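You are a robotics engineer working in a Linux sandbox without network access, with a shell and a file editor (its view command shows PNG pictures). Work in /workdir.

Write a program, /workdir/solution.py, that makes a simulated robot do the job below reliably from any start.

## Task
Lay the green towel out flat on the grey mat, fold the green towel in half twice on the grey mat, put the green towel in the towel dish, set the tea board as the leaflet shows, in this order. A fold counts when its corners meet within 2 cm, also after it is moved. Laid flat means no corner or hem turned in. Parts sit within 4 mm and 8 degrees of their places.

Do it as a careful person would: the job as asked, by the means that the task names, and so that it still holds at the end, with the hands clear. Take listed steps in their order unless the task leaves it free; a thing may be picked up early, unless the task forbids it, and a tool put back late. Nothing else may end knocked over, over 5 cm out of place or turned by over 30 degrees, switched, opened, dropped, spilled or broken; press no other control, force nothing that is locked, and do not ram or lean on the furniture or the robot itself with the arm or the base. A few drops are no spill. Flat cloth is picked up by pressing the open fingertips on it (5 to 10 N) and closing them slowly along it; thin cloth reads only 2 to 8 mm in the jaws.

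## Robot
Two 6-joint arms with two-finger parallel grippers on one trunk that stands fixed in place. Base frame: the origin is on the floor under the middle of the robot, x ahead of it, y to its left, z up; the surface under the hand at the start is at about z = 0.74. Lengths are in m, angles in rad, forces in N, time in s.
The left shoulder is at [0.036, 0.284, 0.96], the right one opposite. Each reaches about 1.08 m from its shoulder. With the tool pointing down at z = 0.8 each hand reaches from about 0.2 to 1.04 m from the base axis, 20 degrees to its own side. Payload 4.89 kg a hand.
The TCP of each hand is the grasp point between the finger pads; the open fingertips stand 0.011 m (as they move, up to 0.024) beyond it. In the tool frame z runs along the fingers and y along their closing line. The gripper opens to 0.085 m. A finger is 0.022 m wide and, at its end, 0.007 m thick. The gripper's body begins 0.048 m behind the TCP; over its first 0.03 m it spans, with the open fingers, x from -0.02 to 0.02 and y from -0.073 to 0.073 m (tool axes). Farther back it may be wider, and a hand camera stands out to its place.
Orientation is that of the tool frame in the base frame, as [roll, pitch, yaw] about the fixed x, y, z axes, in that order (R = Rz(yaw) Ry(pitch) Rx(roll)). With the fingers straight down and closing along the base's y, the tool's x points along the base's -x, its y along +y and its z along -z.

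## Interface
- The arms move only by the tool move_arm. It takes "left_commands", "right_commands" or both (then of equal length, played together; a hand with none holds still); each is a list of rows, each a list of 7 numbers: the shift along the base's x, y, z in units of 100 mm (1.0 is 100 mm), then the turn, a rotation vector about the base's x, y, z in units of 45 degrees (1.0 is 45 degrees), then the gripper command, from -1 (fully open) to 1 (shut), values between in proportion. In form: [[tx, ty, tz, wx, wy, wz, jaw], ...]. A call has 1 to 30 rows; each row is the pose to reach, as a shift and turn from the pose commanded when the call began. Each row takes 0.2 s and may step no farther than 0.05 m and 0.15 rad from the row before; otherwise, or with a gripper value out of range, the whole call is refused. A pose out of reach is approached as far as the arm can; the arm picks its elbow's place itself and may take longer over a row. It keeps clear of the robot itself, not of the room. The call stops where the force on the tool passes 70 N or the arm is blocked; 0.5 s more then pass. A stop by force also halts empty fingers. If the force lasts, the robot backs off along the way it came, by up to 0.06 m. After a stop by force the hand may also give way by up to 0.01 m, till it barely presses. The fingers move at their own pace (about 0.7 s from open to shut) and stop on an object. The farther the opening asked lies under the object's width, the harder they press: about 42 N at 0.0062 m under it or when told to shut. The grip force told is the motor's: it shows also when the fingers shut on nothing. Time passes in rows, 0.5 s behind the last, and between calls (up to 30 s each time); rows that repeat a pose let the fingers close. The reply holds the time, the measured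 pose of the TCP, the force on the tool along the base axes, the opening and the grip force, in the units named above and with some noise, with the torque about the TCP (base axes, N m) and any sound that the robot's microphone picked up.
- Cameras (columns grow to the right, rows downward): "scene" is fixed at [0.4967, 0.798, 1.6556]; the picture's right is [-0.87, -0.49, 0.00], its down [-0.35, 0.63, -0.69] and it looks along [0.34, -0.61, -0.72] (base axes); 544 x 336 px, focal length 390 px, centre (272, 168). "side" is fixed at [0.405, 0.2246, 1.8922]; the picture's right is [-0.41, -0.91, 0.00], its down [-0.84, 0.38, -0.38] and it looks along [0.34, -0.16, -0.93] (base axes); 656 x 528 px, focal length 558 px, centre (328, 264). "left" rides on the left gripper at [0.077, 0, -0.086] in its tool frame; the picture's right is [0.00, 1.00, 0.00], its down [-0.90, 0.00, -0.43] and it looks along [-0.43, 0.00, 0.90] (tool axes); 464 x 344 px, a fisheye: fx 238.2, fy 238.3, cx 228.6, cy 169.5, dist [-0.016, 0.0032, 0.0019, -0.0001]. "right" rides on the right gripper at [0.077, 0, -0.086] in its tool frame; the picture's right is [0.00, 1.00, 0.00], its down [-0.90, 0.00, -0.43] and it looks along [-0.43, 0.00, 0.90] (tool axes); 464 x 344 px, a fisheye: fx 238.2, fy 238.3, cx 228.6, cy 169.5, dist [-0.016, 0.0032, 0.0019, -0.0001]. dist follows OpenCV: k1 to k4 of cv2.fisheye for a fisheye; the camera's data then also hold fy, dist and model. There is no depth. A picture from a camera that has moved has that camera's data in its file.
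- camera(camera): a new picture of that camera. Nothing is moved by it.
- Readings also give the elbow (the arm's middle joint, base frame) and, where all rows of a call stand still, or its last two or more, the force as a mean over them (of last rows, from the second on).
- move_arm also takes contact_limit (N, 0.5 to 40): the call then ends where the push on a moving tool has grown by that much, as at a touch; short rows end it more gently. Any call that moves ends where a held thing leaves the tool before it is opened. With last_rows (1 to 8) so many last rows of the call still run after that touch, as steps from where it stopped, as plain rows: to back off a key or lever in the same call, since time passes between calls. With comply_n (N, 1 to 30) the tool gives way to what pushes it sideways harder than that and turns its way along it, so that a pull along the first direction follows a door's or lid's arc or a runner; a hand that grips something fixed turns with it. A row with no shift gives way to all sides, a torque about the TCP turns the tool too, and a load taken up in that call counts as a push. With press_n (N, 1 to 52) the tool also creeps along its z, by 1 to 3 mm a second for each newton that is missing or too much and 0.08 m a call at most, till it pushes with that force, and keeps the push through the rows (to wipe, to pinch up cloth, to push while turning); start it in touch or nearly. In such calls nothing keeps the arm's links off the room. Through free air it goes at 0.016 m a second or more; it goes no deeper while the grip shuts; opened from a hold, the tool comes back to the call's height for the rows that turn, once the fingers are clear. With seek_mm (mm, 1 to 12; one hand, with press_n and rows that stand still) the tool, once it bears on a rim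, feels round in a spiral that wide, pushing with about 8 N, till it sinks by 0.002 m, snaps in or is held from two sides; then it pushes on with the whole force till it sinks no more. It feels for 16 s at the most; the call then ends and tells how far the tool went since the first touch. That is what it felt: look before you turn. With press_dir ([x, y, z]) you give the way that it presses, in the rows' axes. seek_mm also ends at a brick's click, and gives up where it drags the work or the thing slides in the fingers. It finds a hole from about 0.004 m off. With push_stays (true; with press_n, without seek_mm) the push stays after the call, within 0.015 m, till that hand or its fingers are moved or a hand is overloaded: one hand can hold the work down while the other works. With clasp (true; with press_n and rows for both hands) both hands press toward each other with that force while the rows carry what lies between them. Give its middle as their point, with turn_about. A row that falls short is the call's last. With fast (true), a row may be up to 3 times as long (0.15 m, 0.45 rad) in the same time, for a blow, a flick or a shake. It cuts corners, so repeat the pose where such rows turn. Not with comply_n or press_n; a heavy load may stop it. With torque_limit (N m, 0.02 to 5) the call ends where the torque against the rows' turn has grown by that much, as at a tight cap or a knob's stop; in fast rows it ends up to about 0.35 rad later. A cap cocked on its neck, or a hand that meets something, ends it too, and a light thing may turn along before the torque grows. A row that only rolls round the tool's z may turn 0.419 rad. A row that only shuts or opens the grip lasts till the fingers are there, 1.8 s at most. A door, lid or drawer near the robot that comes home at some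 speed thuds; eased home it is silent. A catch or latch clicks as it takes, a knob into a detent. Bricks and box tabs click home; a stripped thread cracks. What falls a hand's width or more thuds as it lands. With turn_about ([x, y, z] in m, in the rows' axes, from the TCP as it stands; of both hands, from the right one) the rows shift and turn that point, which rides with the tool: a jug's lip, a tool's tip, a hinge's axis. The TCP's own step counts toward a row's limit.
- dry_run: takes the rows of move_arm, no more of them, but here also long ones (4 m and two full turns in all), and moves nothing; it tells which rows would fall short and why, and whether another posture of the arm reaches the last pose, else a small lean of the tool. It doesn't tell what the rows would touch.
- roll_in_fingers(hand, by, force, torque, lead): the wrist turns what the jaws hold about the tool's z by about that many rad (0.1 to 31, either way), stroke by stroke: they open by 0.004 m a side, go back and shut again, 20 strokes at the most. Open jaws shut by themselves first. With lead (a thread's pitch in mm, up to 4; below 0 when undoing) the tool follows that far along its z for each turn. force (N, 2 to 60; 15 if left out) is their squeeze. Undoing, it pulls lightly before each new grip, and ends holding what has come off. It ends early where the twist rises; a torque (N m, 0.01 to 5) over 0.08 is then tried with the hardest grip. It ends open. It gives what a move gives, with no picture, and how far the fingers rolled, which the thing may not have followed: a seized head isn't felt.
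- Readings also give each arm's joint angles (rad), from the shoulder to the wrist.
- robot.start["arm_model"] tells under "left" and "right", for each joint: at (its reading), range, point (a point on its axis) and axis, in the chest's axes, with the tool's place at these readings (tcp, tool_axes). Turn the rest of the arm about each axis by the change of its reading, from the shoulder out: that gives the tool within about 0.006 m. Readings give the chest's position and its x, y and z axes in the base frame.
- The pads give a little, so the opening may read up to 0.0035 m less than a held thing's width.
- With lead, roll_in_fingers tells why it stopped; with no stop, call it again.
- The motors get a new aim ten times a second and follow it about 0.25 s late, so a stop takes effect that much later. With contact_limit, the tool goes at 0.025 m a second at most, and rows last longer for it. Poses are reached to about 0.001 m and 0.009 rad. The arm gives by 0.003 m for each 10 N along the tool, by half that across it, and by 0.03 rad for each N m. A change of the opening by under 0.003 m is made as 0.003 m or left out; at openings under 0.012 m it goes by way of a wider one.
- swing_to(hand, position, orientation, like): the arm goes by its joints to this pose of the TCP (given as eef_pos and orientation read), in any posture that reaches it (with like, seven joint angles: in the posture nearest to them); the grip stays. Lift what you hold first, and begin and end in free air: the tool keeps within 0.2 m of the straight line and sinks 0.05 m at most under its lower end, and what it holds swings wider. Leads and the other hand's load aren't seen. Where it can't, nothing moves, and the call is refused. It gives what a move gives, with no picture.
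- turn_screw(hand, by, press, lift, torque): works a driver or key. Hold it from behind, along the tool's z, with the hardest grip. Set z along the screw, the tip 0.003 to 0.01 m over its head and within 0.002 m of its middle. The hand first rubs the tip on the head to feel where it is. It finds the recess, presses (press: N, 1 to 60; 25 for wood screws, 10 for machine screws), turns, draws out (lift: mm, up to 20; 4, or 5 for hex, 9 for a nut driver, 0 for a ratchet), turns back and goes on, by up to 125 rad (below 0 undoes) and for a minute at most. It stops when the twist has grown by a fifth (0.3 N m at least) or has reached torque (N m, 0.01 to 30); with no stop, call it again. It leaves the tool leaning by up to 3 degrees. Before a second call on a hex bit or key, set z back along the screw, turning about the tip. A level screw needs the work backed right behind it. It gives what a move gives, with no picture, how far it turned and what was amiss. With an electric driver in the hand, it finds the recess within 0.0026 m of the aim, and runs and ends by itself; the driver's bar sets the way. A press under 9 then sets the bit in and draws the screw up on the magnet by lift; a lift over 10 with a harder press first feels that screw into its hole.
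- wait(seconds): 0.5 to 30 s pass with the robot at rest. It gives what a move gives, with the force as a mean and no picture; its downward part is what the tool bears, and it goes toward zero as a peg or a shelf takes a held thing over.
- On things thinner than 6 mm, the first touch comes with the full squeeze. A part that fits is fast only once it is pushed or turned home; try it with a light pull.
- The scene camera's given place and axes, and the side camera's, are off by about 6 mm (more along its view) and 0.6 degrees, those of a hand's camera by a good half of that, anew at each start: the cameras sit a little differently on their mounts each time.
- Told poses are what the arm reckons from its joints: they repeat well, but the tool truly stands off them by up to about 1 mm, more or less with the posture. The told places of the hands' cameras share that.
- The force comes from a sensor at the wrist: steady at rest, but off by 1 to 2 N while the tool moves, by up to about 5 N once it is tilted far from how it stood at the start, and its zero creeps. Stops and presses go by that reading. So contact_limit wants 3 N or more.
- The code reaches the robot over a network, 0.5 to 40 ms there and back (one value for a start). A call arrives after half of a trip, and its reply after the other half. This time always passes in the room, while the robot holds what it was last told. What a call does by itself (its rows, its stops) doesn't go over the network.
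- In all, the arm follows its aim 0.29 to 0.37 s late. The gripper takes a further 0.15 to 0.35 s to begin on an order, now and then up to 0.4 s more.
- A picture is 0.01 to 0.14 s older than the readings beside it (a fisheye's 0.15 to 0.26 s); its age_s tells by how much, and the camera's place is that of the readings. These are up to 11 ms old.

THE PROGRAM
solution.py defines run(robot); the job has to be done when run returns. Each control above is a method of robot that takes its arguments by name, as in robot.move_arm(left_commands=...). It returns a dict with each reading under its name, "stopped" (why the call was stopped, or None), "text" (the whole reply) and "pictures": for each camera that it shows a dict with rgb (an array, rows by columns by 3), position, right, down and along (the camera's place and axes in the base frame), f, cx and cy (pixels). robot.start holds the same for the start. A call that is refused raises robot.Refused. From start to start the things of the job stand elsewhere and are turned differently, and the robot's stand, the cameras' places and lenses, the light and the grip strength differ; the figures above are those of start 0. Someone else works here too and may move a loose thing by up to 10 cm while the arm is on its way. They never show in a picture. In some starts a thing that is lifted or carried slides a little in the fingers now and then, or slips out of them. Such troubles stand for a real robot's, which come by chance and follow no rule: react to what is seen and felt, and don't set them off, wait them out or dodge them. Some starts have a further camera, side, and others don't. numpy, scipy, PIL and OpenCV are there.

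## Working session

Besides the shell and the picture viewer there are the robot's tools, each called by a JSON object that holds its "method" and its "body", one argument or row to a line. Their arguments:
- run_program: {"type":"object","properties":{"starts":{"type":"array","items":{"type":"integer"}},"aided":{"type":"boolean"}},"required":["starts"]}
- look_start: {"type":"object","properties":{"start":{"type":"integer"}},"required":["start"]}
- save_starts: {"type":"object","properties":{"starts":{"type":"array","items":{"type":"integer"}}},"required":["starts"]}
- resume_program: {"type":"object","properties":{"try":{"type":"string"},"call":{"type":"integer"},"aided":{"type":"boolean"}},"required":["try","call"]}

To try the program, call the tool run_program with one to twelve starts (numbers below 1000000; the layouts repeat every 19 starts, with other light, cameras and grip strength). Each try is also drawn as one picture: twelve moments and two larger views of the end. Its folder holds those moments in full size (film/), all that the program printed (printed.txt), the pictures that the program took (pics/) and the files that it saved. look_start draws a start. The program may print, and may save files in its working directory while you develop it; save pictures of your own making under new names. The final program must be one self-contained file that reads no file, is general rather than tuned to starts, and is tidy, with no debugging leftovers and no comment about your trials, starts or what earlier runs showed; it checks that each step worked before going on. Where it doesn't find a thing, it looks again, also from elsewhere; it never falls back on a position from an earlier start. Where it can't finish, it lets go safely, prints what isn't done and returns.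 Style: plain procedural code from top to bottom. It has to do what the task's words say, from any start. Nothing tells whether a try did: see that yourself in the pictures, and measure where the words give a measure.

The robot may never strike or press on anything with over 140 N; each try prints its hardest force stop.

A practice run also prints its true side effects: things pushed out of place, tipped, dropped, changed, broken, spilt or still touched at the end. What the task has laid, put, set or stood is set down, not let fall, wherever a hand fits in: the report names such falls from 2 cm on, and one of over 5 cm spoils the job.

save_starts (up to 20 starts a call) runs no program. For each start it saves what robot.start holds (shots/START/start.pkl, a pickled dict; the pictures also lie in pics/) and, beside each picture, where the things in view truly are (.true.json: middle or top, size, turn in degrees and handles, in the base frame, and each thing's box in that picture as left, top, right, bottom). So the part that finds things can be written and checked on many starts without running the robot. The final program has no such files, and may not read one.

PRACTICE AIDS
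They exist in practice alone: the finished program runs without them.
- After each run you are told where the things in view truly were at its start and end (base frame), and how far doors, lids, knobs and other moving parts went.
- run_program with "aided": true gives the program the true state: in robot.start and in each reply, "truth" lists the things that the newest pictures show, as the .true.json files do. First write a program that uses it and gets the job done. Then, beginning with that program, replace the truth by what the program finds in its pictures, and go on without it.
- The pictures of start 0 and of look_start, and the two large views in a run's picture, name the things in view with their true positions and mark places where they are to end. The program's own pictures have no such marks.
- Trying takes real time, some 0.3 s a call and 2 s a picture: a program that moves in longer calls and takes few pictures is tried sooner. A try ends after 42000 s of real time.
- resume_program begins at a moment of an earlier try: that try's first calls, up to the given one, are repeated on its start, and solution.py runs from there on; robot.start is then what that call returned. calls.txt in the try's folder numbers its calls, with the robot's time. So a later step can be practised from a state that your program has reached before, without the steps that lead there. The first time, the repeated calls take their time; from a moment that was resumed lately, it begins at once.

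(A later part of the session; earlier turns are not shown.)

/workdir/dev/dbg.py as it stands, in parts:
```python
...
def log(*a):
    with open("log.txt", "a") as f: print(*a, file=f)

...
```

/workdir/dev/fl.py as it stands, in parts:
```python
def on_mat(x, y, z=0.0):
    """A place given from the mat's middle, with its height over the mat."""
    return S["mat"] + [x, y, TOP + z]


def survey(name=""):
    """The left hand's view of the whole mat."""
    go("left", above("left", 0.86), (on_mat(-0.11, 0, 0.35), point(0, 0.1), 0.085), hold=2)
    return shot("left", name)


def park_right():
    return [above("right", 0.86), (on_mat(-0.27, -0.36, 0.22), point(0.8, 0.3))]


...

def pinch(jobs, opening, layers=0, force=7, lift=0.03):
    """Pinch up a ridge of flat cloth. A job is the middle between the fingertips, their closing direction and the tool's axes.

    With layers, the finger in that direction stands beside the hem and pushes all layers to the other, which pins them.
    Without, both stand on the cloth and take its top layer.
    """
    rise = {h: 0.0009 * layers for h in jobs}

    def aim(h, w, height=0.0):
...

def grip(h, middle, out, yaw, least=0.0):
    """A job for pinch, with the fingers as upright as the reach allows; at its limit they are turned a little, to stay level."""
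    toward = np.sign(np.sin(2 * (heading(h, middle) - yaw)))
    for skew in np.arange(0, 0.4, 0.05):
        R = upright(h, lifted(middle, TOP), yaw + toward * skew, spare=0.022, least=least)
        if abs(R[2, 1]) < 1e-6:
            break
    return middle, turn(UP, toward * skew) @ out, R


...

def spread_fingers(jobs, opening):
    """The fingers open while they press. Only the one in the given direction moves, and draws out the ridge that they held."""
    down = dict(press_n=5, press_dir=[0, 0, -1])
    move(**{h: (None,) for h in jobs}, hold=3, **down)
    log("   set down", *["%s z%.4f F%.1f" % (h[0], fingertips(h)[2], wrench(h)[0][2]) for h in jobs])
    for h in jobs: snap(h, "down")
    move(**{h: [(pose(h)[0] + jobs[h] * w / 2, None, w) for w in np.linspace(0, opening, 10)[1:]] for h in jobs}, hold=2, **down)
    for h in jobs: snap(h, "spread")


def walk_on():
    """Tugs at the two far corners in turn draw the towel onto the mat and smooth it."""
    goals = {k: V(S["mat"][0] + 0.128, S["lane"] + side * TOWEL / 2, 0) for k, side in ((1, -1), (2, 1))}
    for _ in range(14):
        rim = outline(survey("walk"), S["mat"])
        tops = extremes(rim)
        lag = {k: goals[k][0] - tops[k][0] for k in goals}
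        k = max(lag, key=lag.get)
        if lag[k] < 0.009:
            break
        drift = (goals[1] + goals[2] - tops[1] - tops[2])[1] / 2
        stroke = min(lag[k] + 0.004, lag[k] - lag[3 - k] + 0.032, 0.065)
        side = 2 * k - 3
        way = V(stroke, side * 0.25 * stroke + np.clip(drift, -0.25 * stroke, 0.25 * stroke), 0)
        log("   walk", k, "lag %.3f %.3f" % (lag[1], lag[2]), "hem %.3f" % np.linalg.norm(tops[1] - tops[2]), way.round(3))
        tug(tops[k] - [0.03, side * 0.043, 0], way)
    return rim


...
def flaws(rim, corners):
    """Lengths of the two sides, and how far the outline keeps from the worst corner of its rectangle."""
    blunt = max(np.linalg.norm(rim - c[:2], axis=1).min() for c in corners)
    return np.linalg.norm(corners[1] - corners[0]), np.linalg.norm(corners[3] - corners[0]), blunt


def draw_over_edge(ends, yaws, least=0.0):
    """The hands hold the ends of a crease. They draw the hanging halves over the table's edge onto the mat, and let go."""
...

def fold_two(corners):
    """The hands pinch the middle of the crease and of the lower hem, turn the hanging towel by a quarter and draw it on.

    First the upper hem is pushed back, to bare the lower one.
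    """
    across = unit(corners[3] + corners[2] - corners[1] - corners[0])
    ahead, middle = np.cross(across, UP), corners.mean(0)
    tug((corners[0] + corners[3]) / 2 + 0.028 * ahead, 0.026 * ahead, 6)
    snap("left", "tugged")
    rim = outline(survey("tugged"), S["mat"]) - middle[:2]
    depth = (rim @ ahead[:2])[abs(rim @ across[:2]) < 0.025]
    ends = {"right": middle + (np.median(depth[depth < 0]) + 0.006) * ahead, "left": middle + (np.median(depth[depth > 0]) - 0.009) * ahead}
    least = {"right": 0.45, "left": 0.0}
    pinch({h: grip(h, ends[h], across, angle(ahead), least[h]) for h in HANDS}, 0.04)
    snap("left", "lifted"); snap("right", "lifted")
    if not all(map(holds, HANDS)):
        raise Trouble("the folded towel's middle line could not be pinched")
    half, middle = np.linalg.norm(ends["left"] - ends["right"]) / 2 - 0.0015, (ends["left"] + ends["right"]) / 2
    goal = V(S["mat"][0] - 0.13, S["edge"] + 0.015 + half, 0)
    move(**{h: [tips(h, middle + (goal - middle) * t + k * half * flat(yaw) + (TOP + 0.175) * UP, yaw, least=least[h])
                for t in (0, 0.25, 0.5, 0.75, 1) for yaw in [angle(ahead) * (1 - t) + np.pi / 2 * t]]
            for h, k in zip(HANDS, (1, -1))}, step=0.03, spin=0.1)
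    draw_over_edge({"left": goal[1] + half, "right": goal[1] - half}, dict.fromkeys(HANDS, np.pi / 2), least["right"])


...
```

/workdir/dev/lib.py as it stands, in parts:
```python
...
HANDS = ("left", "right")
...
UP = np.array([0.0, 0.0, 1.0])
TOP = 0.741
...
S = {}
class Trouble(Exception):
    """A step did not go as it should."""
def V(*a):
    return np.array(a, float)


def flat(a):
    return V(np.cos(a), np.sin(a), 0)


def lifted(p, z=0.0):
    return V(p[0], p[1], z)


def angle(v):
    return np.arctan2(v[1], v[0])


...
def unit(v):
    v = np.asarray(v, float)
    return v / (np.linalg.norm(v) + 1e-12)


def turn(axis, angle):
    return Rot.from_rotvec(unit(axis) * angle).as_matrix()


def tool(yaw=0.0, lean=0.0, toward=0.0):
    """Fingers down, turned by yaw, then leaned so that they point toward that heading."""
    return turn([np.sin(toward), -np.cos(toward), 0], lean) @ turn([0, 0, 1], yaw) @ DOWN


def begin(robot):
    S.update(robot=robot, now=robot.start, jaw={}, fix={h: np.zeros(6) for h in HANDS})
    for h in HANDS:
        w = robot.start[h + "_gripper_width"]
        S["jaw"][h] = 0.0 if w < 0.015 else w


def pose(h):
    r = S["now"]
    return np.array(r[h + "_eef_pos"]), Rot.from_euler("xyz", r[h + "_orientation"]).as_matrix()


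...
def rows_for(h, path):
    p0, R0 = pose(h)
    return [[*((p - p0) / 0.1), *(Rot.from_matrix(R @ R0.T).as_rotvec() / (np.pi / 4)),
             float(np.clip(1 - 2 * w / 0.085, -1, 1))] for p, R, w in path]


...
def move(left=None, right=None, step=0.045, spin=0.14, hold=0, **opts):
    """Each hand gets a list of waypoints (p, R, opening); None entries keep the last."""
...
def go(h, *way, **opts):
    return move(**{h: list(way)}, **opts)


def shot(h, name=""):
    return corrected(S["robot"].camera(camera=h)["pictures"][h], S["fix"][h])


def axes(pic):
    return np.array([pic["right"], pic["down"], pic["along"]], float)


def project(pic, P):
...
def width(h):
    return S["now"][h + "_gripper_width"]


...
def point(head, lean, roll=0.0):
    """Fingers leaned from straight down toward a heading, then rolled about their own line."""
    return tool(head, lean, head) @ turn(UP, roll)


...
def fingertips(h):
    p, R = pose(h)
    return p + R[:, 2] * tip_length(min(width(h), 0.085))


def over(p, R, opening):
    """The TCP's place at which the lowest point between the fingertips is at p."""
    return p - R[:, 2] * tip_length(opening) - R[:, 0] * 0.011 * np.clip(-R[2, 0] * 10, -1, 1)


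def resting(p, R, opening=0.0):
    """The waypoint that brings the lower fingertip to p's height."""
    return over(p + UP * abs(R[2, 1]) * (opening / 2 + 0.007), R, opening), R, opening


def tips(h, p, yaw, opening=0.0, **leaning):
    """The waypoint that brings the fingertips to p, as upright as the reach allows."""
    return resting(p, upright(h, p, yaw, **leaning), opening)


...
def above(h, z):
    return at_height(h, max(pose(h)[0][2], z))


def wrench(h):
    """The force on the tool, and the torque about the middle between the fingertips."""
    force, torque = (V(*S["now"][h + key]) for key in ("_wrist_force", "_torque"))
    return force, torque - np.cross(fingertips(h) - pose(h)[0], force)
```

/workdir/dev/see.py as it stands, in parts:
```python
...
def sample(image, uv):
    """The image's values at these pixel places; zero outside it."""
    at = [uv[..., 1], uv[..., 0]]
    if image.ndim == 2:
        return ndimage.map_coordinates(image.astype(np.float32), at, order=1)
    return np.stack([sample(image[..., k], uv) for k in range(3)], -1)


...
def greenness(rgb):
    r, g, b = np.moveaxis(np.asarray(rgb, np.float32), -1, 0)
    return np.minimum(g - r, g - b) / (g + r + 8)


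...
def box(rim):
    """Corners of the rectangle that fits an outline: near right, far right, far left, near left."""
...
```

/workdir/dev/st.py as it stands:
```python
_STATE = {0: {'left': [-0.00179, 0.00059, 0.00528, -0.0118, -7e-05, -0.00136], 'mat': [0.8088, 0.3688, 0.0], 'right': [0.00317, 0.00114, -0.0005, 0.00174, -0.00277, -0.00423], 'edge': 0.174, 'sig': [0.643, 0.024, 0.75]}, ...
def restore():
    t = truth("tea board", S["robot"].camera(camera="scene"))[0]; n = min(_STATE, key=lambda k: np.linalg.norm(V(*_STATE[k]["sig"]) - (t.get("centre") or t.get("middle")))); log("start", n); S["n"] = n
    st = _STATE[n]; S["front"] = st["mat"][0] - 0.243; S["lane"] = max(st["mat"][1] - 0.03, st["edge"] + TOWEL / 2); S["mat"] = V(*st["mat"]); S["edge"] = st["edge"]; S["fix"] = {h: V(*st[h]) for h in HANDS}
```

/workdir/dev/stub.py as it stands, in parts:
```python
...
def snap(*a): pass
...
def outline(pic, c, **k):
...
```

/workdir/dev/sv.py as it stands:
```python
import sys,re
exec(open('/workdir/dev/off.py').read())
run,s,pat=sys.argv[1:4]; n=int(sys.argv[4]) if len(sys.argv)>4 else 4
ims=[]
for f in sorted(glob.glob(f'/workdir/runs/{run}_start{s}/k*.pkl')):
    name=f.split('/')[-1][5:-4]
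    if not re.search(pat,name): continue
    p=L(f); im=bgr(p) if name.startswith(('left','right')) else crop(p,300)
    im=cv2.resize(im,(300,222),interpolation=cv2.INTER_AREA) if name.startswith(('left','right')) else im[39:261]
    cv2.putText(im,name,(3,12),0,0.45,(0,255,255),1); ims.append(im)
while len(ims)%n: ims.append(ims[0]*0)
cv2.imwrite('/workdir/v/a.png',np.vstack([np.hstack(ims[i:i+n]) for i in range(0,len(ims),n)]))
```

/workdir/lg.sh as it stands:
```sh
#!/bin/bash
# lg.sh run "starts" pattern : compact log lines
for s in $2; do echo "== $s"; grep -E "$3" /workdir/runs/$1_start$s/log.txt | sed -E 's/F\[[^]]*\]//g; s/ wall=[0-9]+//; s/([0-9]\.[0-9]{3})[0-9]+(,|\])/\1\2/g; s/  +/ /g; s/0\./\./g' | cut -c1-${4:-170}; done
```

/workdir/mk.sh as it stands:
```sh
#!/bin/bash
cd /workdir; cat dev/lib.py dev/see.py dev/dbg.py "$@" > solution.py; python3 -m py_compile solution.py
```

View /workdir/v/a.png

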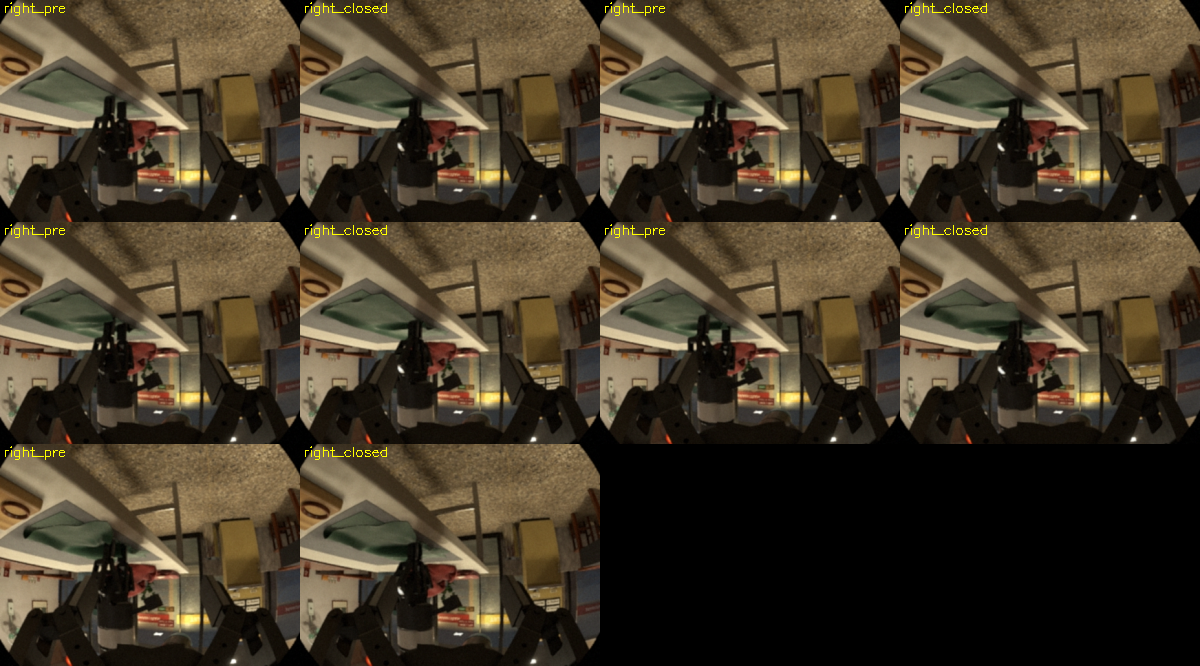

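```bash
cd /workdir && python3 - <<'EOF'
import re
s=open('dev/fl.py').read()
a=s.index('def pinch(');b=s.index('def grip(')
new='''def pressing(force):
    return dict(press_n=force, press_dir=[0, 0, -1])


def stand(jobs, opening, force=7):
    """The open fingertips are set down and levelled till both press. A job is their middle, closing direction and the tool's axes."""
    rise = dict.fromkeys(jobs, 0.0)

    def aim(h, height=0.0):
        middle, out, R = jobs[h]
        R = turn(np.cross(UP, out), rise[h] / (opening + 0.007)) @ R
        return over(lifted(middle, TOP + height), R, opening), R, opening

    move(**{h: [aim(h, 0.08), aim(h, 0.025)] for h in jobs}, hold=3)
    free = {h: wrench(h) for h in jobs}
    move(**{h: aim(h, 0.003) for h in jobs}, contact_limit=6)
    for _ in range(6):
        move(**{h: (None, aim(h)[1]) for h in jobs}, hold=3, **pressing(force))
        push = {h: (wrench(h)[0] - free[h][0])[2] for h in jobs}
        share = {h: (free[h][1] - wrench(h)[1]) @ np.cross(UP, jobs[h][1]) / max(2, push[h]) / (opening / 2 + 0.0035) for h in jobs}
        log("   share", *["%s %.2f F%.1f rise%.1f z%.4f lean%.2f" % (h[0], share[h], push[h], rise[h] * 1000, fingertips(h)[2], np.arccos(-pose(h)[1][2, 2])) for h in jobs])
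        if all(push[h] > 0.65 * force and abs(share[h]) < 0.55 for h in jobs):
            break
        for h in jobs:
            rise[h] -= 0.0006 * np.clip(share[h], -1, 1) * (push[h] > 0.5 * force)


def gather(hands, opening, force=7, lift=0.03):
    """The fingertips close slowly while they press, and lift the ridge of cloth that rises between them."""
    move(**{h: [(None, None, w) for w in np.linspace(opening, 0, int(opening / 0.004) + 1)[1:]] for h in hands}, hold=2, **pressing(force))
    move(**{h: above(h, pose(h)[0][2] + lift) for h in hands})
    log("RESULT", {h[0]: width(h) for h in hands})


def pinch(jobs, opening, force=7, lift=0.03):
    stand(jobs, opening, force)
    gather(list(jobs), opening, force, lift)


'''
s=s[:a]+new+s[b:]
a=s.index('def spread_fingers(');b=s.index('def walk_on(')
s=s[:a]+s[b:]
a=s.index('def fold_two(')
s=s[:a]
open('dev/fl.py','w').write(s)
EOF
cat > dev/f2.py <<'EOF'
def hem_at(pic, place, ahead):
    """How far ahead of that place the towel's outline begins."""
    steps = np.arange(-0.015, 0.022, 0.0002)
    points = lifted(place, TOP + 0.001) + np.linspace(-0.025, 0.025, 26)[:, None, None] * np.cross(UP, ahead) + steps[:, None] * ahead
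    green = ndimage.gaussian_filter1d(greenness(sample(pic["rgb"], project(pic, points)).mean(0)), 2)
    return steps[np.argmax(green > (np.median(green[:25]) + np.median(green[-25:])) / 2)]


def bare_margin(hem, ahead):
    """The left hand pushes the upper hem back until a strip of the lower one shows, and stays. Gives the place of the lower hem."""
    R = tool(angle(ahead))
    go("left", *[resting(lifted(hem + 0.032 * ahead, TOP + z), R, 0.04) for z in (0.07, 0.015)], hold=1)
    go("left", resting(lifted(hem + 0.032 * ahead, TOP + 0.004), R, 0.04), step=0.008)
    go("left", (None,), hold=2, **pressing(6))
    stroke, before = 0.015, hem_at(shot("left", "pressed"), hem, ahead)
    for _ in range(3):
        go("left", (pose("left")[0] + stroke * ahead,), step=0.005, hold=2, **pressing(6))
        now = hem_at(shot("left", "tugged"), hem, ahead)
        log("   hem", round(before, 4), round(now, 4))
        stroke, before = now - before, now
        if stroke < 0.0015:
            break
    return hem + now * ahead


def fold_two(corners):
    """The hands pinch the middle of the crease and of the lower hem, turn the hanging towel by a quarter and draw it on."""
    across = unit(corners[3] + corners[2] - corners[1] - corners[0])
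    ahead = np.cross(across, UP)
    ends = {"right": bare_margin((corners[0] + corners[3]) / 2, ahead) + 0.003 * ahead, "left": (corners[1] + corners[2]) / 2 - 0.009 * ahead}
    least = {"right": 0.5, "left": 0.0}
    jobs = {h: grip(h, ends[h], across, angle(ahead), least[h]) for h in HANDS}
    go("right", (over(lifted(ends["right"] - 0.05 * ahead, TOP + 0.08), jobs["right"][2], 0.04), jobs["right"][2], 0.04))
    stand({"right": jobs["right"]}, 0.04)
    snap("right", "stood")
    go("left", (pose("left")[0] + 0.03 * UP,), (pose("left")[0] + 0.05 * UP + 0.03 * ahead,))
    stand({"left": jobs["left"]}, 0.04)
    snap("right", "stood"); snap("left", "stood")
    move(left=(None,), right=(None,), hold=2, **pressing(7))
    gather(HANDS, 0.04)
    snap("right", "lifted")
    if not all(map(holds, HANDS)):
        raise Trouble("the folded towel's middle line could not be pinched")
    half, middle = np.linalg.norm(ends["left"] - ends["right"]) / 2 - 0.001, (ends["left"] + ends["right"]) / 2
    goal = V(S["mat"][0] - 0.13, S["edge"] + 0.015 + half, 0)
    move(**{h: [tips(h, middle + (goal - middle) * t + k * half * flat(yaw) + (TOP + 0.175) * UP, yaw, least=least[h])
                for t in (0, 0.25, 0.5, 0.75, 1) for yaw in [angle(ahead) * (1 - t) + np.pi / 2 * t]]
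            for h, k in zip(HANDS, (1, -1))}, step=0.03, spin=0.1)
    draw_over_edge({"left": goal[1] + half, "right": goal[1] - half}, dict.fromkeys(HANDS, np.pi / 2), least["right"])


def carry(corners, dish):
    """The left hand takes all four loose corners, sets the opposite corner down in the dish and lays the towel after it."""
    inward = unit(corners[2] - corners[0])
    go("right", tips("right", on_mat(-0.1, -0.42, 0.2), 0.8, 0.085, least=0.0), (None, point(0.9, 0.9)))
    pinch({"left": grip("left", corners[0] + 0.026 * inward, np.cross(UP, inward), angle(inward))}, 0.082, lift=0.02)
    snap("left", "lifted"); snap("right", "lifted")
    go("right", (on_mat(-0.3, -0.45, 0.3), point(0.5, 0.9)))

    def at(middle, *way):
        return [tips("left", lifted(middle + s * flat(np.pi / 4), TOP + z), np.pi / 4, level=0) for s, z in way]

    go("left", *at(corners[0], (0.08, 0.12), (0.14, 0.23)), *at(dish, (0.085, 0.23), (0.085, 0.2)), step=0.025, hold=2)
    snap("left", "carried"); snap("right", "carried")
    go("left", *at(dish, (0.07, 0.175), (0.0, 0.11)), step=0.02)
    snap("right", "laying")
    go("left", *at(dish, (-0.06, 0.035), (-0.08, 0.012)), step=0.02, hold=1)
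    snap("left", "dish_placed"); snap("right", "dish_placed")
    go("left", (None, None, 0.04), hold=4)
    go("left", above("left", 0.86), (lifted(dish, 0.94) + [-0.03, 0.04, 0], tool(0, 0.35, -0.3), 0.085), hold=2)
    snap("left", "dish")
EOF
cat > dev/e19.py <<'EOF'

def run(robot):
    begin(robot)
    restore()
    try:
        c = box(outline(survey("one"), S["mat"]))
        fold_two(c)
        rim = outline(survey("two"), S["mat"]); c = box(rim); log("TWO", np.round(flaws(rim, c), 3))
        if max(flaws(rim, c)) > 0.19: return
        carry(c, on_mat(0.075, -0.343))
    except Trouble as e:
        log("TROUBLE", e); print("trouble", e)
EOF
./mk.sh dev/fl.py dev/f2.py dev/st.py dev/e19.py
```

```text
(no output)
```

{"method": "resume_program", "body": {
  "try": "038_start16",
  "call": 111,
  "aided": true
}}

```text
start 16: the program ran to its end; ended at 248 s after 10 calls; force stops 0; side effects: tea cloth is still touched; picture: runs/050_start16/film.png
truly, at the start (base frame, m): green towel middle [0.944, -0.288, 0.76], its own corners [[0.99, -0.205, 0.741], [1.004, -0.342, 0.744], [0.908, -0.29, 0.789], [0.9, -0.186, 0.741]], 29% lying open; grey mat top [0.81, 0.32, 0.741], turned -90.0 degrees; towel dish top [0.885, -0.023, 0.744], turned -90.0 degrees; tea board middle [0.688, 0.002, 0.75], turned -93.0 degrees; clay teapot middle [0.716, -0.183, 0.766], turned -94.0 degrees; tea strainer middle [0.699, -0.319, 0.759], turned -74.0 degrees; teapot lid middle [0.81, -0.329, 0.756], turned -80.0 degrees; tasting cup middle [0.637, -0.153, 0.757], turned -106.0 degrees; tasting cup middle [0.618, -0.231, 0.757], turned 135.0 degrees; tasting cup middle [0.626, -0.334, 0.757], turned -95.0 degrees; leaflet middle [0.57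, -0.496, 0.873], turned 0.0 degrees; brown sugar jar middle [0.605, -0.655, 0.807], turned 0.0 degrees; pump collar middle [0.495, -0.68, 0.755], turned 0.0 degrees; syrup stand middle [0.77, -0.7, 0.764], turned 0.0 degrees; towel dish middle [0.885, -0.023, 0.75], turned -90.0 degrees
truly, at the end (base frame, m): green towel middle [0.703, 0.281, 0.743], its own corners [[0.628, 0.44, 0.746], [0.63, 0.43, 0.746], [0.627, 0.126, 0.745], [0.626, 0.125, 0.742]], 53% lying open; grey mat top [0.81, 0.32, 0.741], turned -90.0 degrees; towel dish top [0.885, -0.023, 0.744], turned -90.0 degrees; tea board middle [0.688, 0.002, 0.75], turned -93.0 degrees; clay teapot middle [0.716, -0.183, 0.766], turned -94.0 degrees; tea strainer middle [0.699, -0.319, 0.759], turned -74.0 degrees; teapot lid middle [0.81, -0.329, 0.756], turned -80.0 degrees; tasting cup middle [0.637, -0.153, 0.757], turned -106.0 degrees; tasting cup middle [0.618, -0.231, 0.757], turned 135.0 degrees; tasting cup middle [0.626, -0.334, 0.757], turned -95.0 degrees; towel dish middle [0.885, -0.023, 0.75], turned -90.0 degrees; red staff t-shirt middle [0.786, 0.644, 0.786], its own corners (two of the hem, then the upper outer ends) [[0.829, 0.742, 0.742], [0.811, 0.71, 0.741], [0.747, 0.74, 0.77], [0.761, 0.74, 0.744]], the middle of its top edge [0.764, 0.585, 0.818], 12% lying open
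trouble an arm fell short
```

```bash
cd /workdir && tail -8 runs/050_start16/log.txt | cut -c1-700; tail -3 runs/050_start16/calls.txt | cut -c1-400
```

```text
start 16
   towel one open 0.53 own [[0.628, 0.44, 0.746], [0.628, 0.435, 0.747], [0.627, 0.123, 0.746], [0.626, 0.125, 0.742]] top 0.75 spread 0.317 k1
   towel pressed open 0.53 own [[0.628, 0.44, 0.746], [0.628, 0.435, 0.747], [0.627, 0.123, 0.746], [0.626, 0.125, 0.742]] top 0.75 spread 0.317 k2
   towel tugged open 0.53 own [[0.628, 0.44, 0.746], [0.63, 0.431, 0.746], [0.627, 0.126, 0.745], [0.626, 0.125, 0.742]] top 0.753 spread 0.315 k3
   hem 0.0012 0.0012
STOPPED t=247.5 wall=24  | l [0.6706, 0.2814, 0.7653] F[-3.7, -0.6, 6.2] w=0.0403 | r [0.57, 0.2178, 0.8689] F[-0.6, -0.2, 0.7] w=0.038 right hand out of reach, approached as far as the arm can: row 7 (row 7: the arm would meet the other arm; short by 0.026 m and 0.07 rad)
TROUBLE an arm fell short
119 245.3 s move_arm
120 245.3 s camera
121 247.5 s move_arm
```

```bash
cd /workdir && cat > dev/e20.py <<'EOF'

def run(robot):
    begin(robot)
    restore()
    hem = V(0.627, 0.281, TOP)
    go("left", (V(0.75, 0.281, 0.85), tool(0, 0.0), 0.04))
    go("right", (V(0.5, 0.25, 0.85), tool(0, 0.5), 0.04))
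    for ll, rl in ((0, 0.5), (0.3, 0.5), (0.5, 0.5), (0.5, 0.65), (0.7, 0.65)):
        Rl, Rr = tool(0, -ll), tool(0, rl)
        for inset in (0.045, 0.06, 0.08, 0.1, 0.12):
            a = {"left": rows_for("left", [(over(hem + [inset, 0, 0.004], Rl, 0.04), Rl, 0.04)]), "right": rows_for("right", [(over(hem + [0, 0, 0.004], Rr, 0.04), Rr, 0.04)])}
            r = robot.dry_run(left_commands=a["left"], right_commands=a["right"])
            log("DRY", ll, rl, inset, r["text"][:160].replace("\n", " "))
EOF
./mk.sh dev/fl.py dev/f2.py dev/st.py dev/e20.py
```

```text
(no output)
```

{"method": "resume_program", "body": {
  "try": "038_start16",
  "call": 111,
  "aided": true
}}

```text
start 16: the program ran to its end; ended at 243 s after 28 calls; force stops 0; side effects: none; picture: runs/051_start16/film.png
truly, at the start (base frame, m): green towel middle [0.944, -0.288, 0.76], its own corners [[0.99, -0.205, 0.741], [1.004, -0.342, 0.744], [0.908, -0.29, 0.789], [0.9, -0.186, 0.741]], 29% lying open; grey mat top [0.81, 0.32, 0.741], turned -90.0 degrees; towel dish top [0.885, -0.023, 0.744], turned -90.0 degrees; tea board middle [0.688, 0.002, 0.75], turned -93.0 degrees; clay teapot middle [0.716, -0.183, 0.766], turned -94.0 degrees; tea strainer middle [0.699, -0.319, 0.759], turned -74.0 degrees; teapot lid middle [0.81, -0.329, 0.756], turned -80.0 degrees; tasting cup middle [0.637, -0.153, 0.757], turned -106.0 degrees; tasting cup middle [0.618, -0.231, 0.757], turned 135.0 degrees; tasting cup middle [0.626, -0.334, 0.757], turned -95.0 degrees; leaflet middle [0.57, -0.496, 0.873], turned 0.0 degrees; brown sugar jar middle [0.605, -0.655, 0.807], turned 0.0 degrees; pump collar middle [0.495, -0.68, 0.755], turned 0.0 degrees; syrup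 stand middle [0.77, -0.7, 0.764], turned 0.0 degrees; towel dish middle [0.885, -0.023, 0.75], turned -90.0 degrees
truly, at the end (base frame, m): green towel middle [0.701, 0.281, 0.743], its own corners [[0.628, 0.44, 0.746], [0.628, 0.435, 0.747], [0.627, 0.123, 0.746], [0.626, 0.125, 0.742]], 53% lying open; grey mat top [0.81, 0.32, 0.741], turned -90.0 degrees; towel dish top [0.885, -0.023, 0.744], turned -90.0 degrees; tea board middle [0.688, 0.002, 0.75], turned -93.0 degrees; clay teapot middle [0.716, -0.183, 0.766], turned -94.0 degrees; tea strainer middle [0.699, -0.319, 0.759], turned -74.0 degrees; teapot lid middle [0.81, -0.329, 0.756], turned -80.0 degrees; tasting cup middle [0.637, -0.153, 0.757], turned -106.0 degrees; tasting cup middle [0.618, -0.231, 0.757], turned 135.0 degrees; tasting cup middle [0.626, -0.334, 0.757], turned -95.0 degrees; towel dish middle [0.885, -0.023, 0.75], turned -90.0 degrees; red staff t-shirt middle [0.786, 0.644, 0.786], its own corners (two of the hem, then the upper outer ends) [[0.829, 0.742, 0.742], [0.811, 0.71, 0.741], [0.747, 0.74, 0.77], [0.761, 0.74, 0.744]], the middle of its top edge [0.764, 0.585, 0.818], 12% lying open
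```

```bash
cd /workdir && grep DRY runs/051_start16/log.txt | cut -c1-170
```

```text
DRY 0 0.5 0.045 left hand would fall short: row 1 (row 1: the arm would meet the other arm; short by 0.024 m and 0.0 rad; another posture of the arm reaches the last pose
DRY 0 0.5 0.06 left hand would fall short: row 1 (row 1: the arm would meet the other arm; short by 0.015 m and 0.0 rad; another posture of the arm reaches the last pose)
DRY 0 0.5 0.08 left hand would fall short: row 1 (row 1: the arm would meet the other arm; short by 0.007 m and 0.0 rad; another posture of the arm reaches the last pose)
DRY 0 0.5 0.1 every row is in reach
DRY 0 0.5 0.12 every row is in reach
DRY 0.3 0.5 0.045 every row is in reach
DRY 0.3 0.5 0.06 every row is in reach
DRY 0.3 0.5 0.08 every row is in reach
DRY 0.3 0.5 0.1 every row is in reach
DRY 0.3 0.5 0.12 every row is in reach
DRY 0.5 0.5 0.045 every row is in reach
DRY 0.5 0.5 0.06 every row is in reach
DRY 0.5 0.5 0.08 every row is in reach
DRY 0.5 0.5 0.1 every row is in reach
DRY 0.5 0.5 0.12 every row is in reach
DRY 0.5 0.65 0.045 every row is in reach
DRY 0.5 0.65 0.06 every row is in reach
DRY 0.5 0.65 0.08 every row is in reach
DRY 0.5 0.65 0.1 every row is in reach
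DRY 0.5 0.65 0.12 every row is in reach
DRY 0.7 0.65 0.045 every row is in reach
DRY 0.7 0.65 0.06 every row is in reach
DRY 0.7 0.65 0.08 every row is in reach
DRY 0.7 0.65 0.1 every row is in reach
DRY 0.7 0.65 0.12 every row is in reach
```

```bash
cd /workdir && python3 - <<'EOF'
s=open('dev/f2.py').read()
s=s.replace("R = tool(angle(ahead))\n","R = tool(angle(ahead), -0.45, angle(ahead))\n").replace("0.032 * ahead","0.04 * ahead")
s=s.replace('''(pose("left")[0] + 0.05 * UP + 0.03 * ahead,))''','''(pose("left")[0] + 0.05 * UP + 0.06 * ahead,))''')
open('dev/f2.py','w').write(s)
EOF
./mk.sh dev/fl.py dev/f2.py dev/st.py dev/e19.py
```

```text
(no output)
```

{"method": "resume_program", "body": {
  "try": "038_start16",
  "call": 111,
  "aided": true
}}

```text
start 16: the program ran to its end; ended at 325 s after 54 calls; force stops 0; side effects: none; picture: runs/052_start16/film.png
truly, at the start (base frame, m): green towel middle [0.944, -0.288, 0.76], its own corners [[0.99, -0.205, 0.741], [1.004, -0.342, 0.744], [0.908, -0.29, 0.789], [0.9, -0.186, 0.741]], 29% lying open; grey mat top [0.81, 0.32, 0.741], turned -90.0 degrees; towel dish top [0.885, -0.023, 0.744], turned -90.0 degrees; tea board middle [0.688, 0.002, 0.75], turned -93.0 degrees; clay teapot middle [0.716, -0.183, 0.766], turned -94.0 degrees; tea strainer middle [0.699, -0.319, 0.759], turned -74.0 degrees; teapot lid middle [0.81, -0.329, 0.756], turned -80.0 degrees; tasting cup middle [0.637, -0.153, 0.757], turned -106.0 degrees; tasting cup middle [0.618, -0.231, 0.757], turned 135.0 degrees; tasting cup middle [0.626, -0.334, 0.757], turned -95.0 degrees; leaflet middle [0.57, -0.496, 0.873], turned 0.0 degrees; brown sugar jar middle [0.605, -0.655, 0.807], turned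 0.0 degrees; pump collar middle [0.495, -0.68, 0.755], turned 0.0 degrees; syrup stand middle [0.77, -0.7, 0.764], turned 0.0 degrees; towel dish middle [0.885, -0.023, 0.75], turned -90.0 degrees
truly, at the end (base frame, m): green towel middle [0.886, -0.016, 0.76], its own corners [[0.812, -0.09, 0.754], [0.821, -0.091, 0.76], [0.822, -0.08, 0.745], [0.822, -0.09, 0.745]], 18% lying open; grey mat top [0.81, 0.32, 0.741], turned -90.0 degrees; towel dish top [0.885, -0.023, 0.744], turned -90.0 degrees; tea board middle [0.688, 0.002, 0.75], turned -93.0 degrees; clay teapot middle [0.716, -0.183, 0.766], turned -94.0 degrees; tea strainer middle [0.699, -0.319, 0.759], turned -74.0 degrees; teapot lid middle [0.81, -0.329, 0.756], turned -80.0 degrees; tasting cup middle [0.637, -0.153, 0.757], turned -106.0 degrees; tasting cup middle [0.618, -0.231, 0.757], turned 135.0 degrees; tasting cup middle [0.626, -0.334, 0.757], turned -95.0 degrees; towel dish middle [0.885, -0.023, 0.75], turned -90.0 degrees; leaflet middle [1.162, -0.102, 0.873], turned -80.0 degrees; leaflet middle [0.57, -0.496, 0.873], turned 0.0 degrees
```

```bash
cd /workdir && ./lg.sh 052 16 'towel|hem|share|RESULT|TWO|TROUB|STOP'; rm -f v/a.png; python3 dev/sv.py 052 16 'tugged|stood|lifted|two|carried|laying|dish' 4
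```

```text
== 16
 towel one open .53 own [[.628, .44, .746], [.628, .435, .747], [.627, .123, .746], [.626, .125, .742]] top .75 spread .317 k1
 towel pressed open .53 own [[.628, .44, .746], [.628, .435, .747], [.627, .123, .746], [.626, .125, .742]] top .751 spread .317 k2
 towel tugged open .53 own [[.628, .44, .746], [.63, .43, .745], [.627, .128, .746], [.626, .125, .742]] top .756 spread .315 k3
 hem .0012 .0016
 share r -.12 F6.0 rise.0 z.7483 lean.51
 towel stood open .53 own [[.628, .44, .746], [.63, .43, .745], [.627, .128, .746], [.626, .125, .742]] top .756 spread .315 k4
 share l .27 F7.8 rise.0 z.7430 lean.00
 towel stood open .53 own [[.628, .44, .746], [.63, .43, .745], [.627, .128, .746], [.626, .125, .742]] top .756 spread .315 k5
 towel stood open .53 own [[.628, .44, .746], [.63, .43, .745], [.627, .128, .746], [.626, .125, .742]] top .756 spread .315 k6
RESULT {'l': .002, 'r': .0053}
 towel lifted open .45 own [[.629, .422, .746], [.634, .412, .746], [.627, .143, .745], [.624, .143, .742]] top .786 spread .279 k7
 towel hung open .08 own [[.524, .142, .695], [.521, .147, .705], [.538, .143, .702], [.526, .144, .696]] top .858 spread .018 k8
 towel two open .26 own [[.626, .145, .749], [.632, .149, .75], [.634, .145, .742], [.627, .146, .744]] top .767 spread .011 k9
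TWO [.16 .161 .022]
 share l .30 F6.4 rise.0 z.7413 lean.00
RESULT {'l': .005}
 towel lifted open .22 own [[.632, .149, .775], [.634, .153, .782], [.635, .153, .758], [.634, .153, .763]] top .793 spread .024 k10
 towel lifted open .22 own [[.632, .149, .775], [.634, .153, .782], [.634, .153, .758], [.634, .153, .763]] top .793 spread .024 k11
 towel carried open .12 own [[.936, .035, .96], [.937, .04, .964], [.945, .037, .943], [.943, .037, .947]] top .979 spread .023 k12
 towel carried open .12 own [[.936, .035, .96], [.937, .04, .964], [.945, .037, .943], [.943, .037, .947]] top .979 spread .023 k13
 towel laying open .13 own [[.877, -.028, .87], [.879, -.024, .873], [.882, -.025, .852], [.881, -.025, .856]] top .887 spread .021 k14
 towel dish_placed open .17 own [[.818, -.09, .772], [.82, -.085, .775], [.822, -.085, .752], [.82, -.086, .757]] top .79 spread .023 k15
 towel dish_placed open .17 own [[.818, -.09, .772], [.82, -.085, .775], [.822, -.085, .752], [.82, -.086, .757]] top .79 spread .023 k16
 towel dish open .18 own [[.812, -.09, .754], [.821, -.091, .76], [.822, -.08, .745], [.822, -.09, .745]] top .787 spread .019 k17
```

View /workdir/v/a.png

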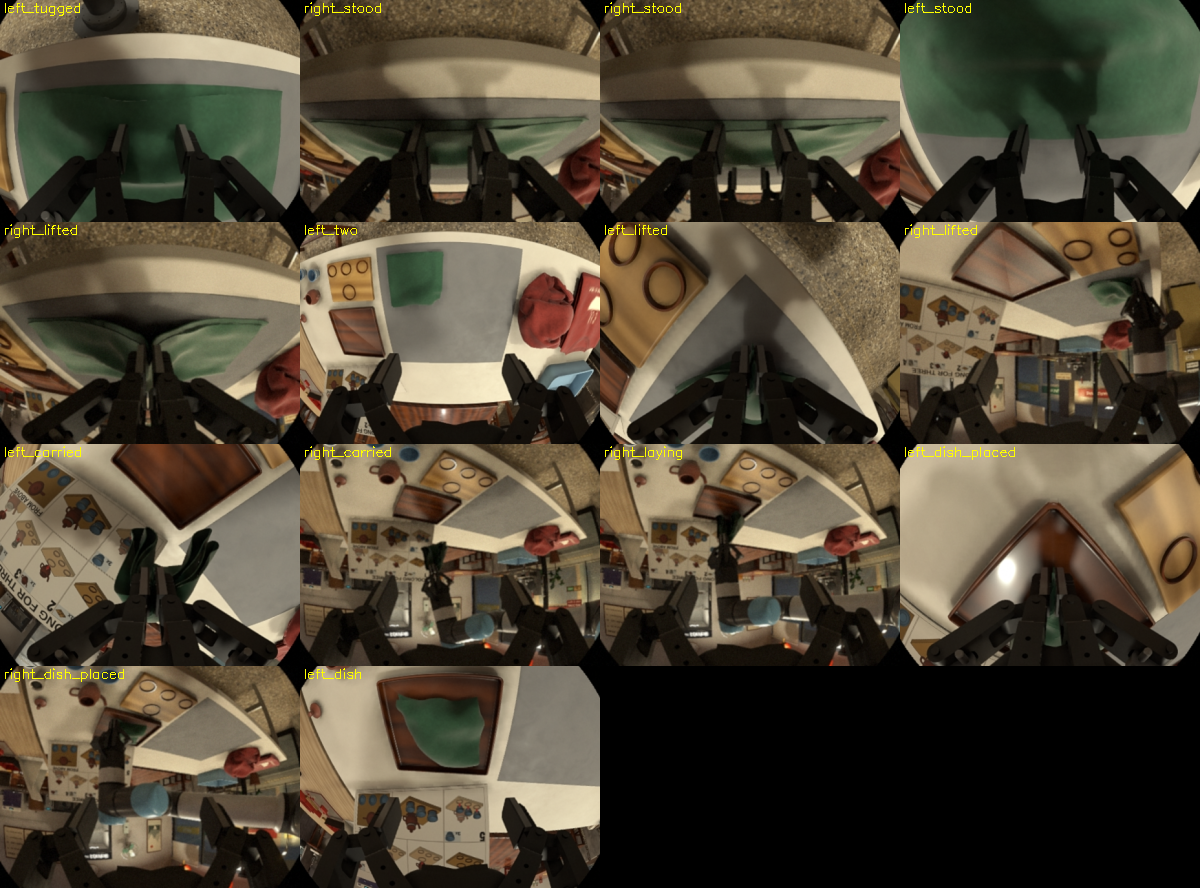

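```bash
cd /workdir && python3 - <<'EOF'
s=open('dev/f2.py').read()
s=s[:s.index('def carry(')]+'''def carry(corners, dish):
    """Each hand straddles a near corner of the folded towel. They set its crease down at the dish's far side and lay it in."""
    across = unit(corners[3] - corners[0])
    ahead = np.cross(across, UP)
    sides = {"left": 1, "right": -1}
    inward = {h: unit(ahead - k * across) for h, k in sides.items()}
    ends = {"left": corners[3] + 0.029 * inward["left"], "right": corners[0] + 0.029 * inward["right"]}
    pinch({h: grip(h, ends[h], np.cross(UP, inward[h]), angle(inward[h]), 0.3) for h in HANDS}, 0.074, lift=0.02)
    snap("left", "lifted"); snap("right", "lifted")
    if not all(map(holds, HANDS)):
        raise Trouble("the folded towel could not be pinched")
    half, middle = np.linalg.norm(ends["left"] - ends["right"]) / 2, (ends["left"] + ends["right"]) / 2

    def both(way, opening=0.0):
        return {h: [tips(h, lifted(p, TOP + z) + [0, k * half, 0], -k * np.pi / 4, opening, level=0.3, least=0.3) for p, z in way] for h, k in sides.items()}

    def at(*way):
        return [(dish + [x, 0, 0], z) for x, z in way]

    move(**both([(middle + 0.06 * ahead, 0.1), (middle + 0.11 * ahead, 0.175)] + at((0.075, 0.175), (0.075, 0.14))), step=0.025, hold=2)
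    snap("left", "carried"); snap("right", "carried")
    move(**both(at((0.065, 0.12), (0.01, 0.07), (-0.04, 0.022), (-0.057, 0.008))), step=0.018, hold=1)
    snap("left", "dish_placed"); snap("right", "dish_placed")
    move(**{h: (None, None, 0.035) for h in HANDS}, hold=4)
    move(left=above("left", 0.86), right=above("right", 0.86))
    go("right", *park_right())
    go("left", (lifted(dish, 0.94) + [-0.03, 0.04, 0], tool(0, 0.35, -0.3), 0.085), hold=2)
    snap("left", "dish")
'''
open('dev/f2.py','w').write(s)
EOF
./mk.sh dev/fl.py dev/f2.py dev/st.py dev/e19.py
```

```text
(no output)
```

{"method": "resume_program", "body": {
  "try": "038_start0",
  "call": 115,
  "aided": true
}}

```text
start 0: the program ran to its end; ended at 337 s after 56 calls; force stops 0; side effects: none; picture: runs/053_start0/film.png
truly, at the start (base frame, m): green towel middle [0.973, -0.197, 0.758], its own corners [[0.983, -0.15, 0.741], [1.053, -0.249, 0.766], [0.984, -0.303, 0.741], [0.864, -0.089, 0.741]], 32% lying open; grey mat top [0.81, 0.37, 0.741], turned -90.0 degrees; towel dish top [0.885, 0.027, 0.744], turned -90.0 degrees; tea board middle [0.643, 0.024, 0.75], turned 92.0 degrees; clay teapot middle [0.761, -0.162, 0.766], turned -94.0 degrees; tea strainer middle [0.716, -0.289, 0.759], turned -172.0 degrees; teapot lid middle [0.779, -0.257, 0.756], turned -94.0 degrees; tasting cup middle [0.653, -0.111, 0.757], turned 87.0 degrees; tasting cup middle [0.642, -0.185, 0.757], turned -84.0 degrees; tasting cup middle [0.64, -0.26, 0.757], turned -64.0 degrees; leaflet middle [0.57, -0.447, 0.873], turned 0.0 degrees; brown sugar jar middle [0.605, -0.605, 0.807], turned 0.0 degrees; syrup stand middle [0.77, -0.65, 0.764], turned 0.0 degrees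; pump collar middle [0.495, -0.63, 0.755], turned 0.0 degrees; honey jar middle [0.935, -0.605, 0.807], turned 0.0 degrees
truly, at the end (base frame, m): green towel middle [0.888, 0.036, 0.753], its own corners [[0.865, 0.029, 0.745], [0.811, -0.046, 0.749], [0.82, -0.039, 0.755], [0.916, 0.045, 0.745]], 24% lying open; grey mat top [0.81, 0.37, 0.741], turned -90.0 degrees; towel dish top [0.885, 0.027, 0.744], turned -90.0 degrees; tea board middle [0.643, 0.024, 0.75], turned 92.0 degrees; clay teapot middle [0.761, -0.162, 0.766], turned -94.0 degrees; tea strainer middle [0.716, -0.289, 0.759], turned -172.0 degrees; teapot lid middle [0.779, -0.257, 0.756], turned -94.0 degrees; tasting cup middle [0.653, -0.111, 0.757], turned 87.0 degrees; tasting cup middle [0.642, -0.185, 0.757], turned -84.0 degrees; tasting cup middle [0.64, -0.26, 0.757], turned -64.0 degrees; towel dish middle [0.885, 0.027, 0.75], turned -90.0 degrees; leaflet middle [1.139, 0.0, 0.873], turned -90.0 degrees
```

```bash
cd /workdir && ./lg.sh 053 0 'towel (one|lifted|two|dish|carr)|hem|share|RESULT|TWO|TROUB|STOP|INF' 300; rm -f v/a.png; python3 dev/sv.py 053 0 'tugged|lifted|two|carried|laying|dish' 4
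```

```text
== 0
 towel one open .51 own [[.638, .177, .742], [.626, .493, .742], [.626, .499, .745], [.628, .184, .742]] top .762 spread .322 k1
 hem .001 .0088
 hem .0088 .0086
 share r -.91 F5.9 rise.0 z.7478 lean.50
 share r -.28 F6.2 rise.5 z.7474 lean.50
 share l .27 F6.1 rise.0 z.7426 lean.01
RESULT {'l': .002, 'r': .0026}
 towel lifted open .45 own [[.628, .2, .742], [.626, .479, .742], [.632, .475, .745], [.622, .212, .742]] top .794 spread .279 k8
 towel two open .26 own [[.625, .19, .742], [.624, .181, .743], [.628, .195, .75], [.641, .186, .742]] top .769 spread .018 k10
TWO [.163 .167 .016]
 share l -.43 F2.1 rise.0 z.7445 lean.30 r -.03 F6.0 rise.0 z.7449 lean.30
 share l -.17 F4.3 rise.0 z.7444 lean.30 r -.65 F6.0 rise.0 z.7448 lean.30
 share l -.00 F4.7 rise.1 z.7444 lean.30 r .06 F5.6 rise.4 z.7448 lean.30
RESULT {'l': .005, 'r': .0029}
 towel lifted open .21 own [[.622, .201, .745], [.633, .19, .766], [.637, .197, .767], [.637, .191, .743]] top .786 spread .027 k11
 towel lifted open .21 own [[.621, .201, .745], [.633, .19, .766], [.637, .197, .767], [.637, .191, .743]] top .787 spread .027 k12
 towel carried open .13 own [[.923, .053, .798], [.95, -.043, .879], [.953, -.038, .887], [.944, .075, .766]] top .909 spread .166 k13
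 towel carried open .13 own [[.923, .054, .798], [.95, -.043, .879], [.953, -.038, .887], [.943, .075, .766]] top .909 spread .166 k14
 towel dish_placed open .21 own [[.867, .03, .745], [.823, -.041, .75], [.824, -.039, .761], [.917, .045, .745]] top .783 spread .128 k15
 towel dish_placed open .21 own [[.867, .03, .745], [.823, -.041, .75], [.824, -.039, .761], [.917, .045, .745]] top .783 spread .128 k16
 towel dish open .24 own [[.865, .029, .745], [.811, -.046, .749], [.82, -.039, .755], [.916, .045, .745]] top .781 spread .139 k17
```

View /workdir/v/a.png

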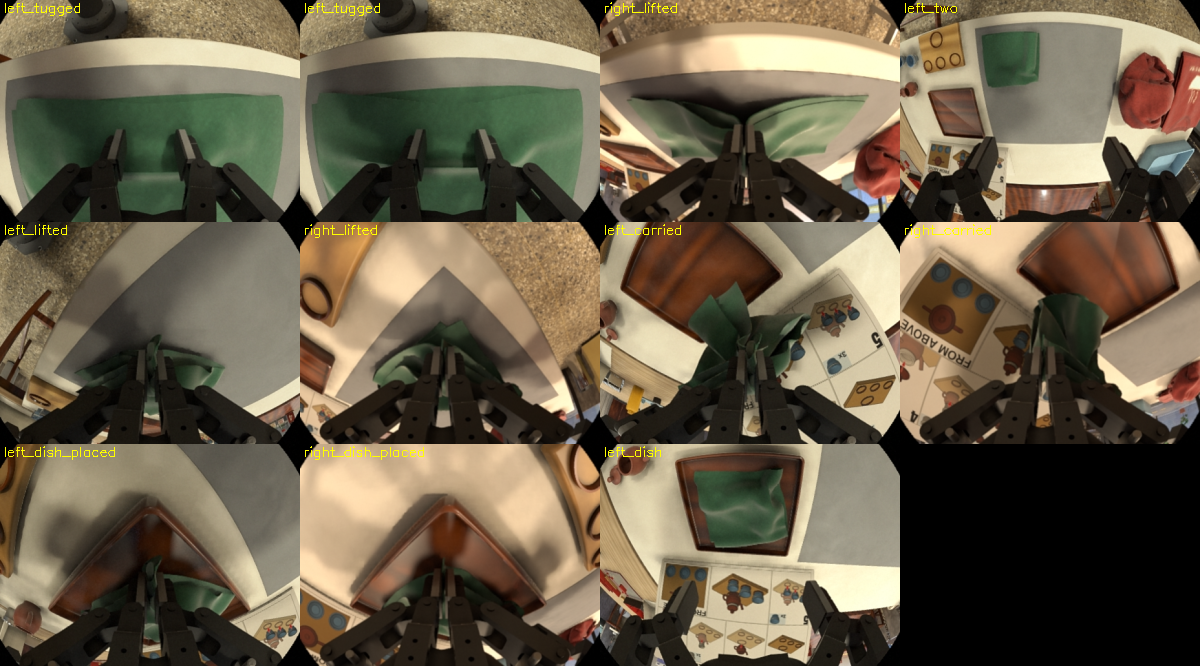

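```bash
cd /workdir && python3 - <<'EOF'
s=open('dev/f2.py').read()
s=s.replace('''    go("left", (pose("left")[0] + 0.03 * UP,)''','''    go("left", (pose("left")[0] - 0.009 * ahead,), step=0.005, hold=1, **pressing(6))
    snap("left", "back")
    go("left", (pose("left")[0] + 0.03 * UP,)''')
s=s.replace('''    ends = {"left": corners[3] + 0.029 * inward["left"], "right": corners[0] + 0.029 * inward["right"]}
    pinch({h: grip(h, ends[h], np.cross(UP, inward[h]), angle(inward[h]), 0.3) for h in HANDS}, 0.074, lift=0.02)
''','''    ends = {"left": corners[3] + 0.024 * inward["left"], "right": corners[0] + 0.024 * inward["right"]}
    for least in (0.0, 0.1, 0.2, 0.3):
        jobs = {h: grip(h, ends[h], np.cross(UP, inward[h]), angle(inward[h]), least * (h == "left")) for h in HANDS}
        r = S["robot"].dry_run(**{h + "_commands": rows_for(h, [(over(lifted(ends[h], TOP + z), jobs[h][2], 0.078), jobs[h][2], 0.078) for z in (0.08, 0.025, 0.003)]) for h in HANDS})
        log("DRY", least, r["text"][:200])
        if "every row" in r["text"]: break
    pinch(jobs, 0.078, lift=0.02)
''')
s=s.replace("level=0.3, least=0.3)","level=0.3, least=0.25)").replace("(-0.057, 0.008)","(-0.06, 0.008)")
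open('dev/f2.py','w').write(s)
EOF
./mk.sh dev/fl.py dev/f2.py dev/st.py dev/e19.py
```

```text
(no output)
```

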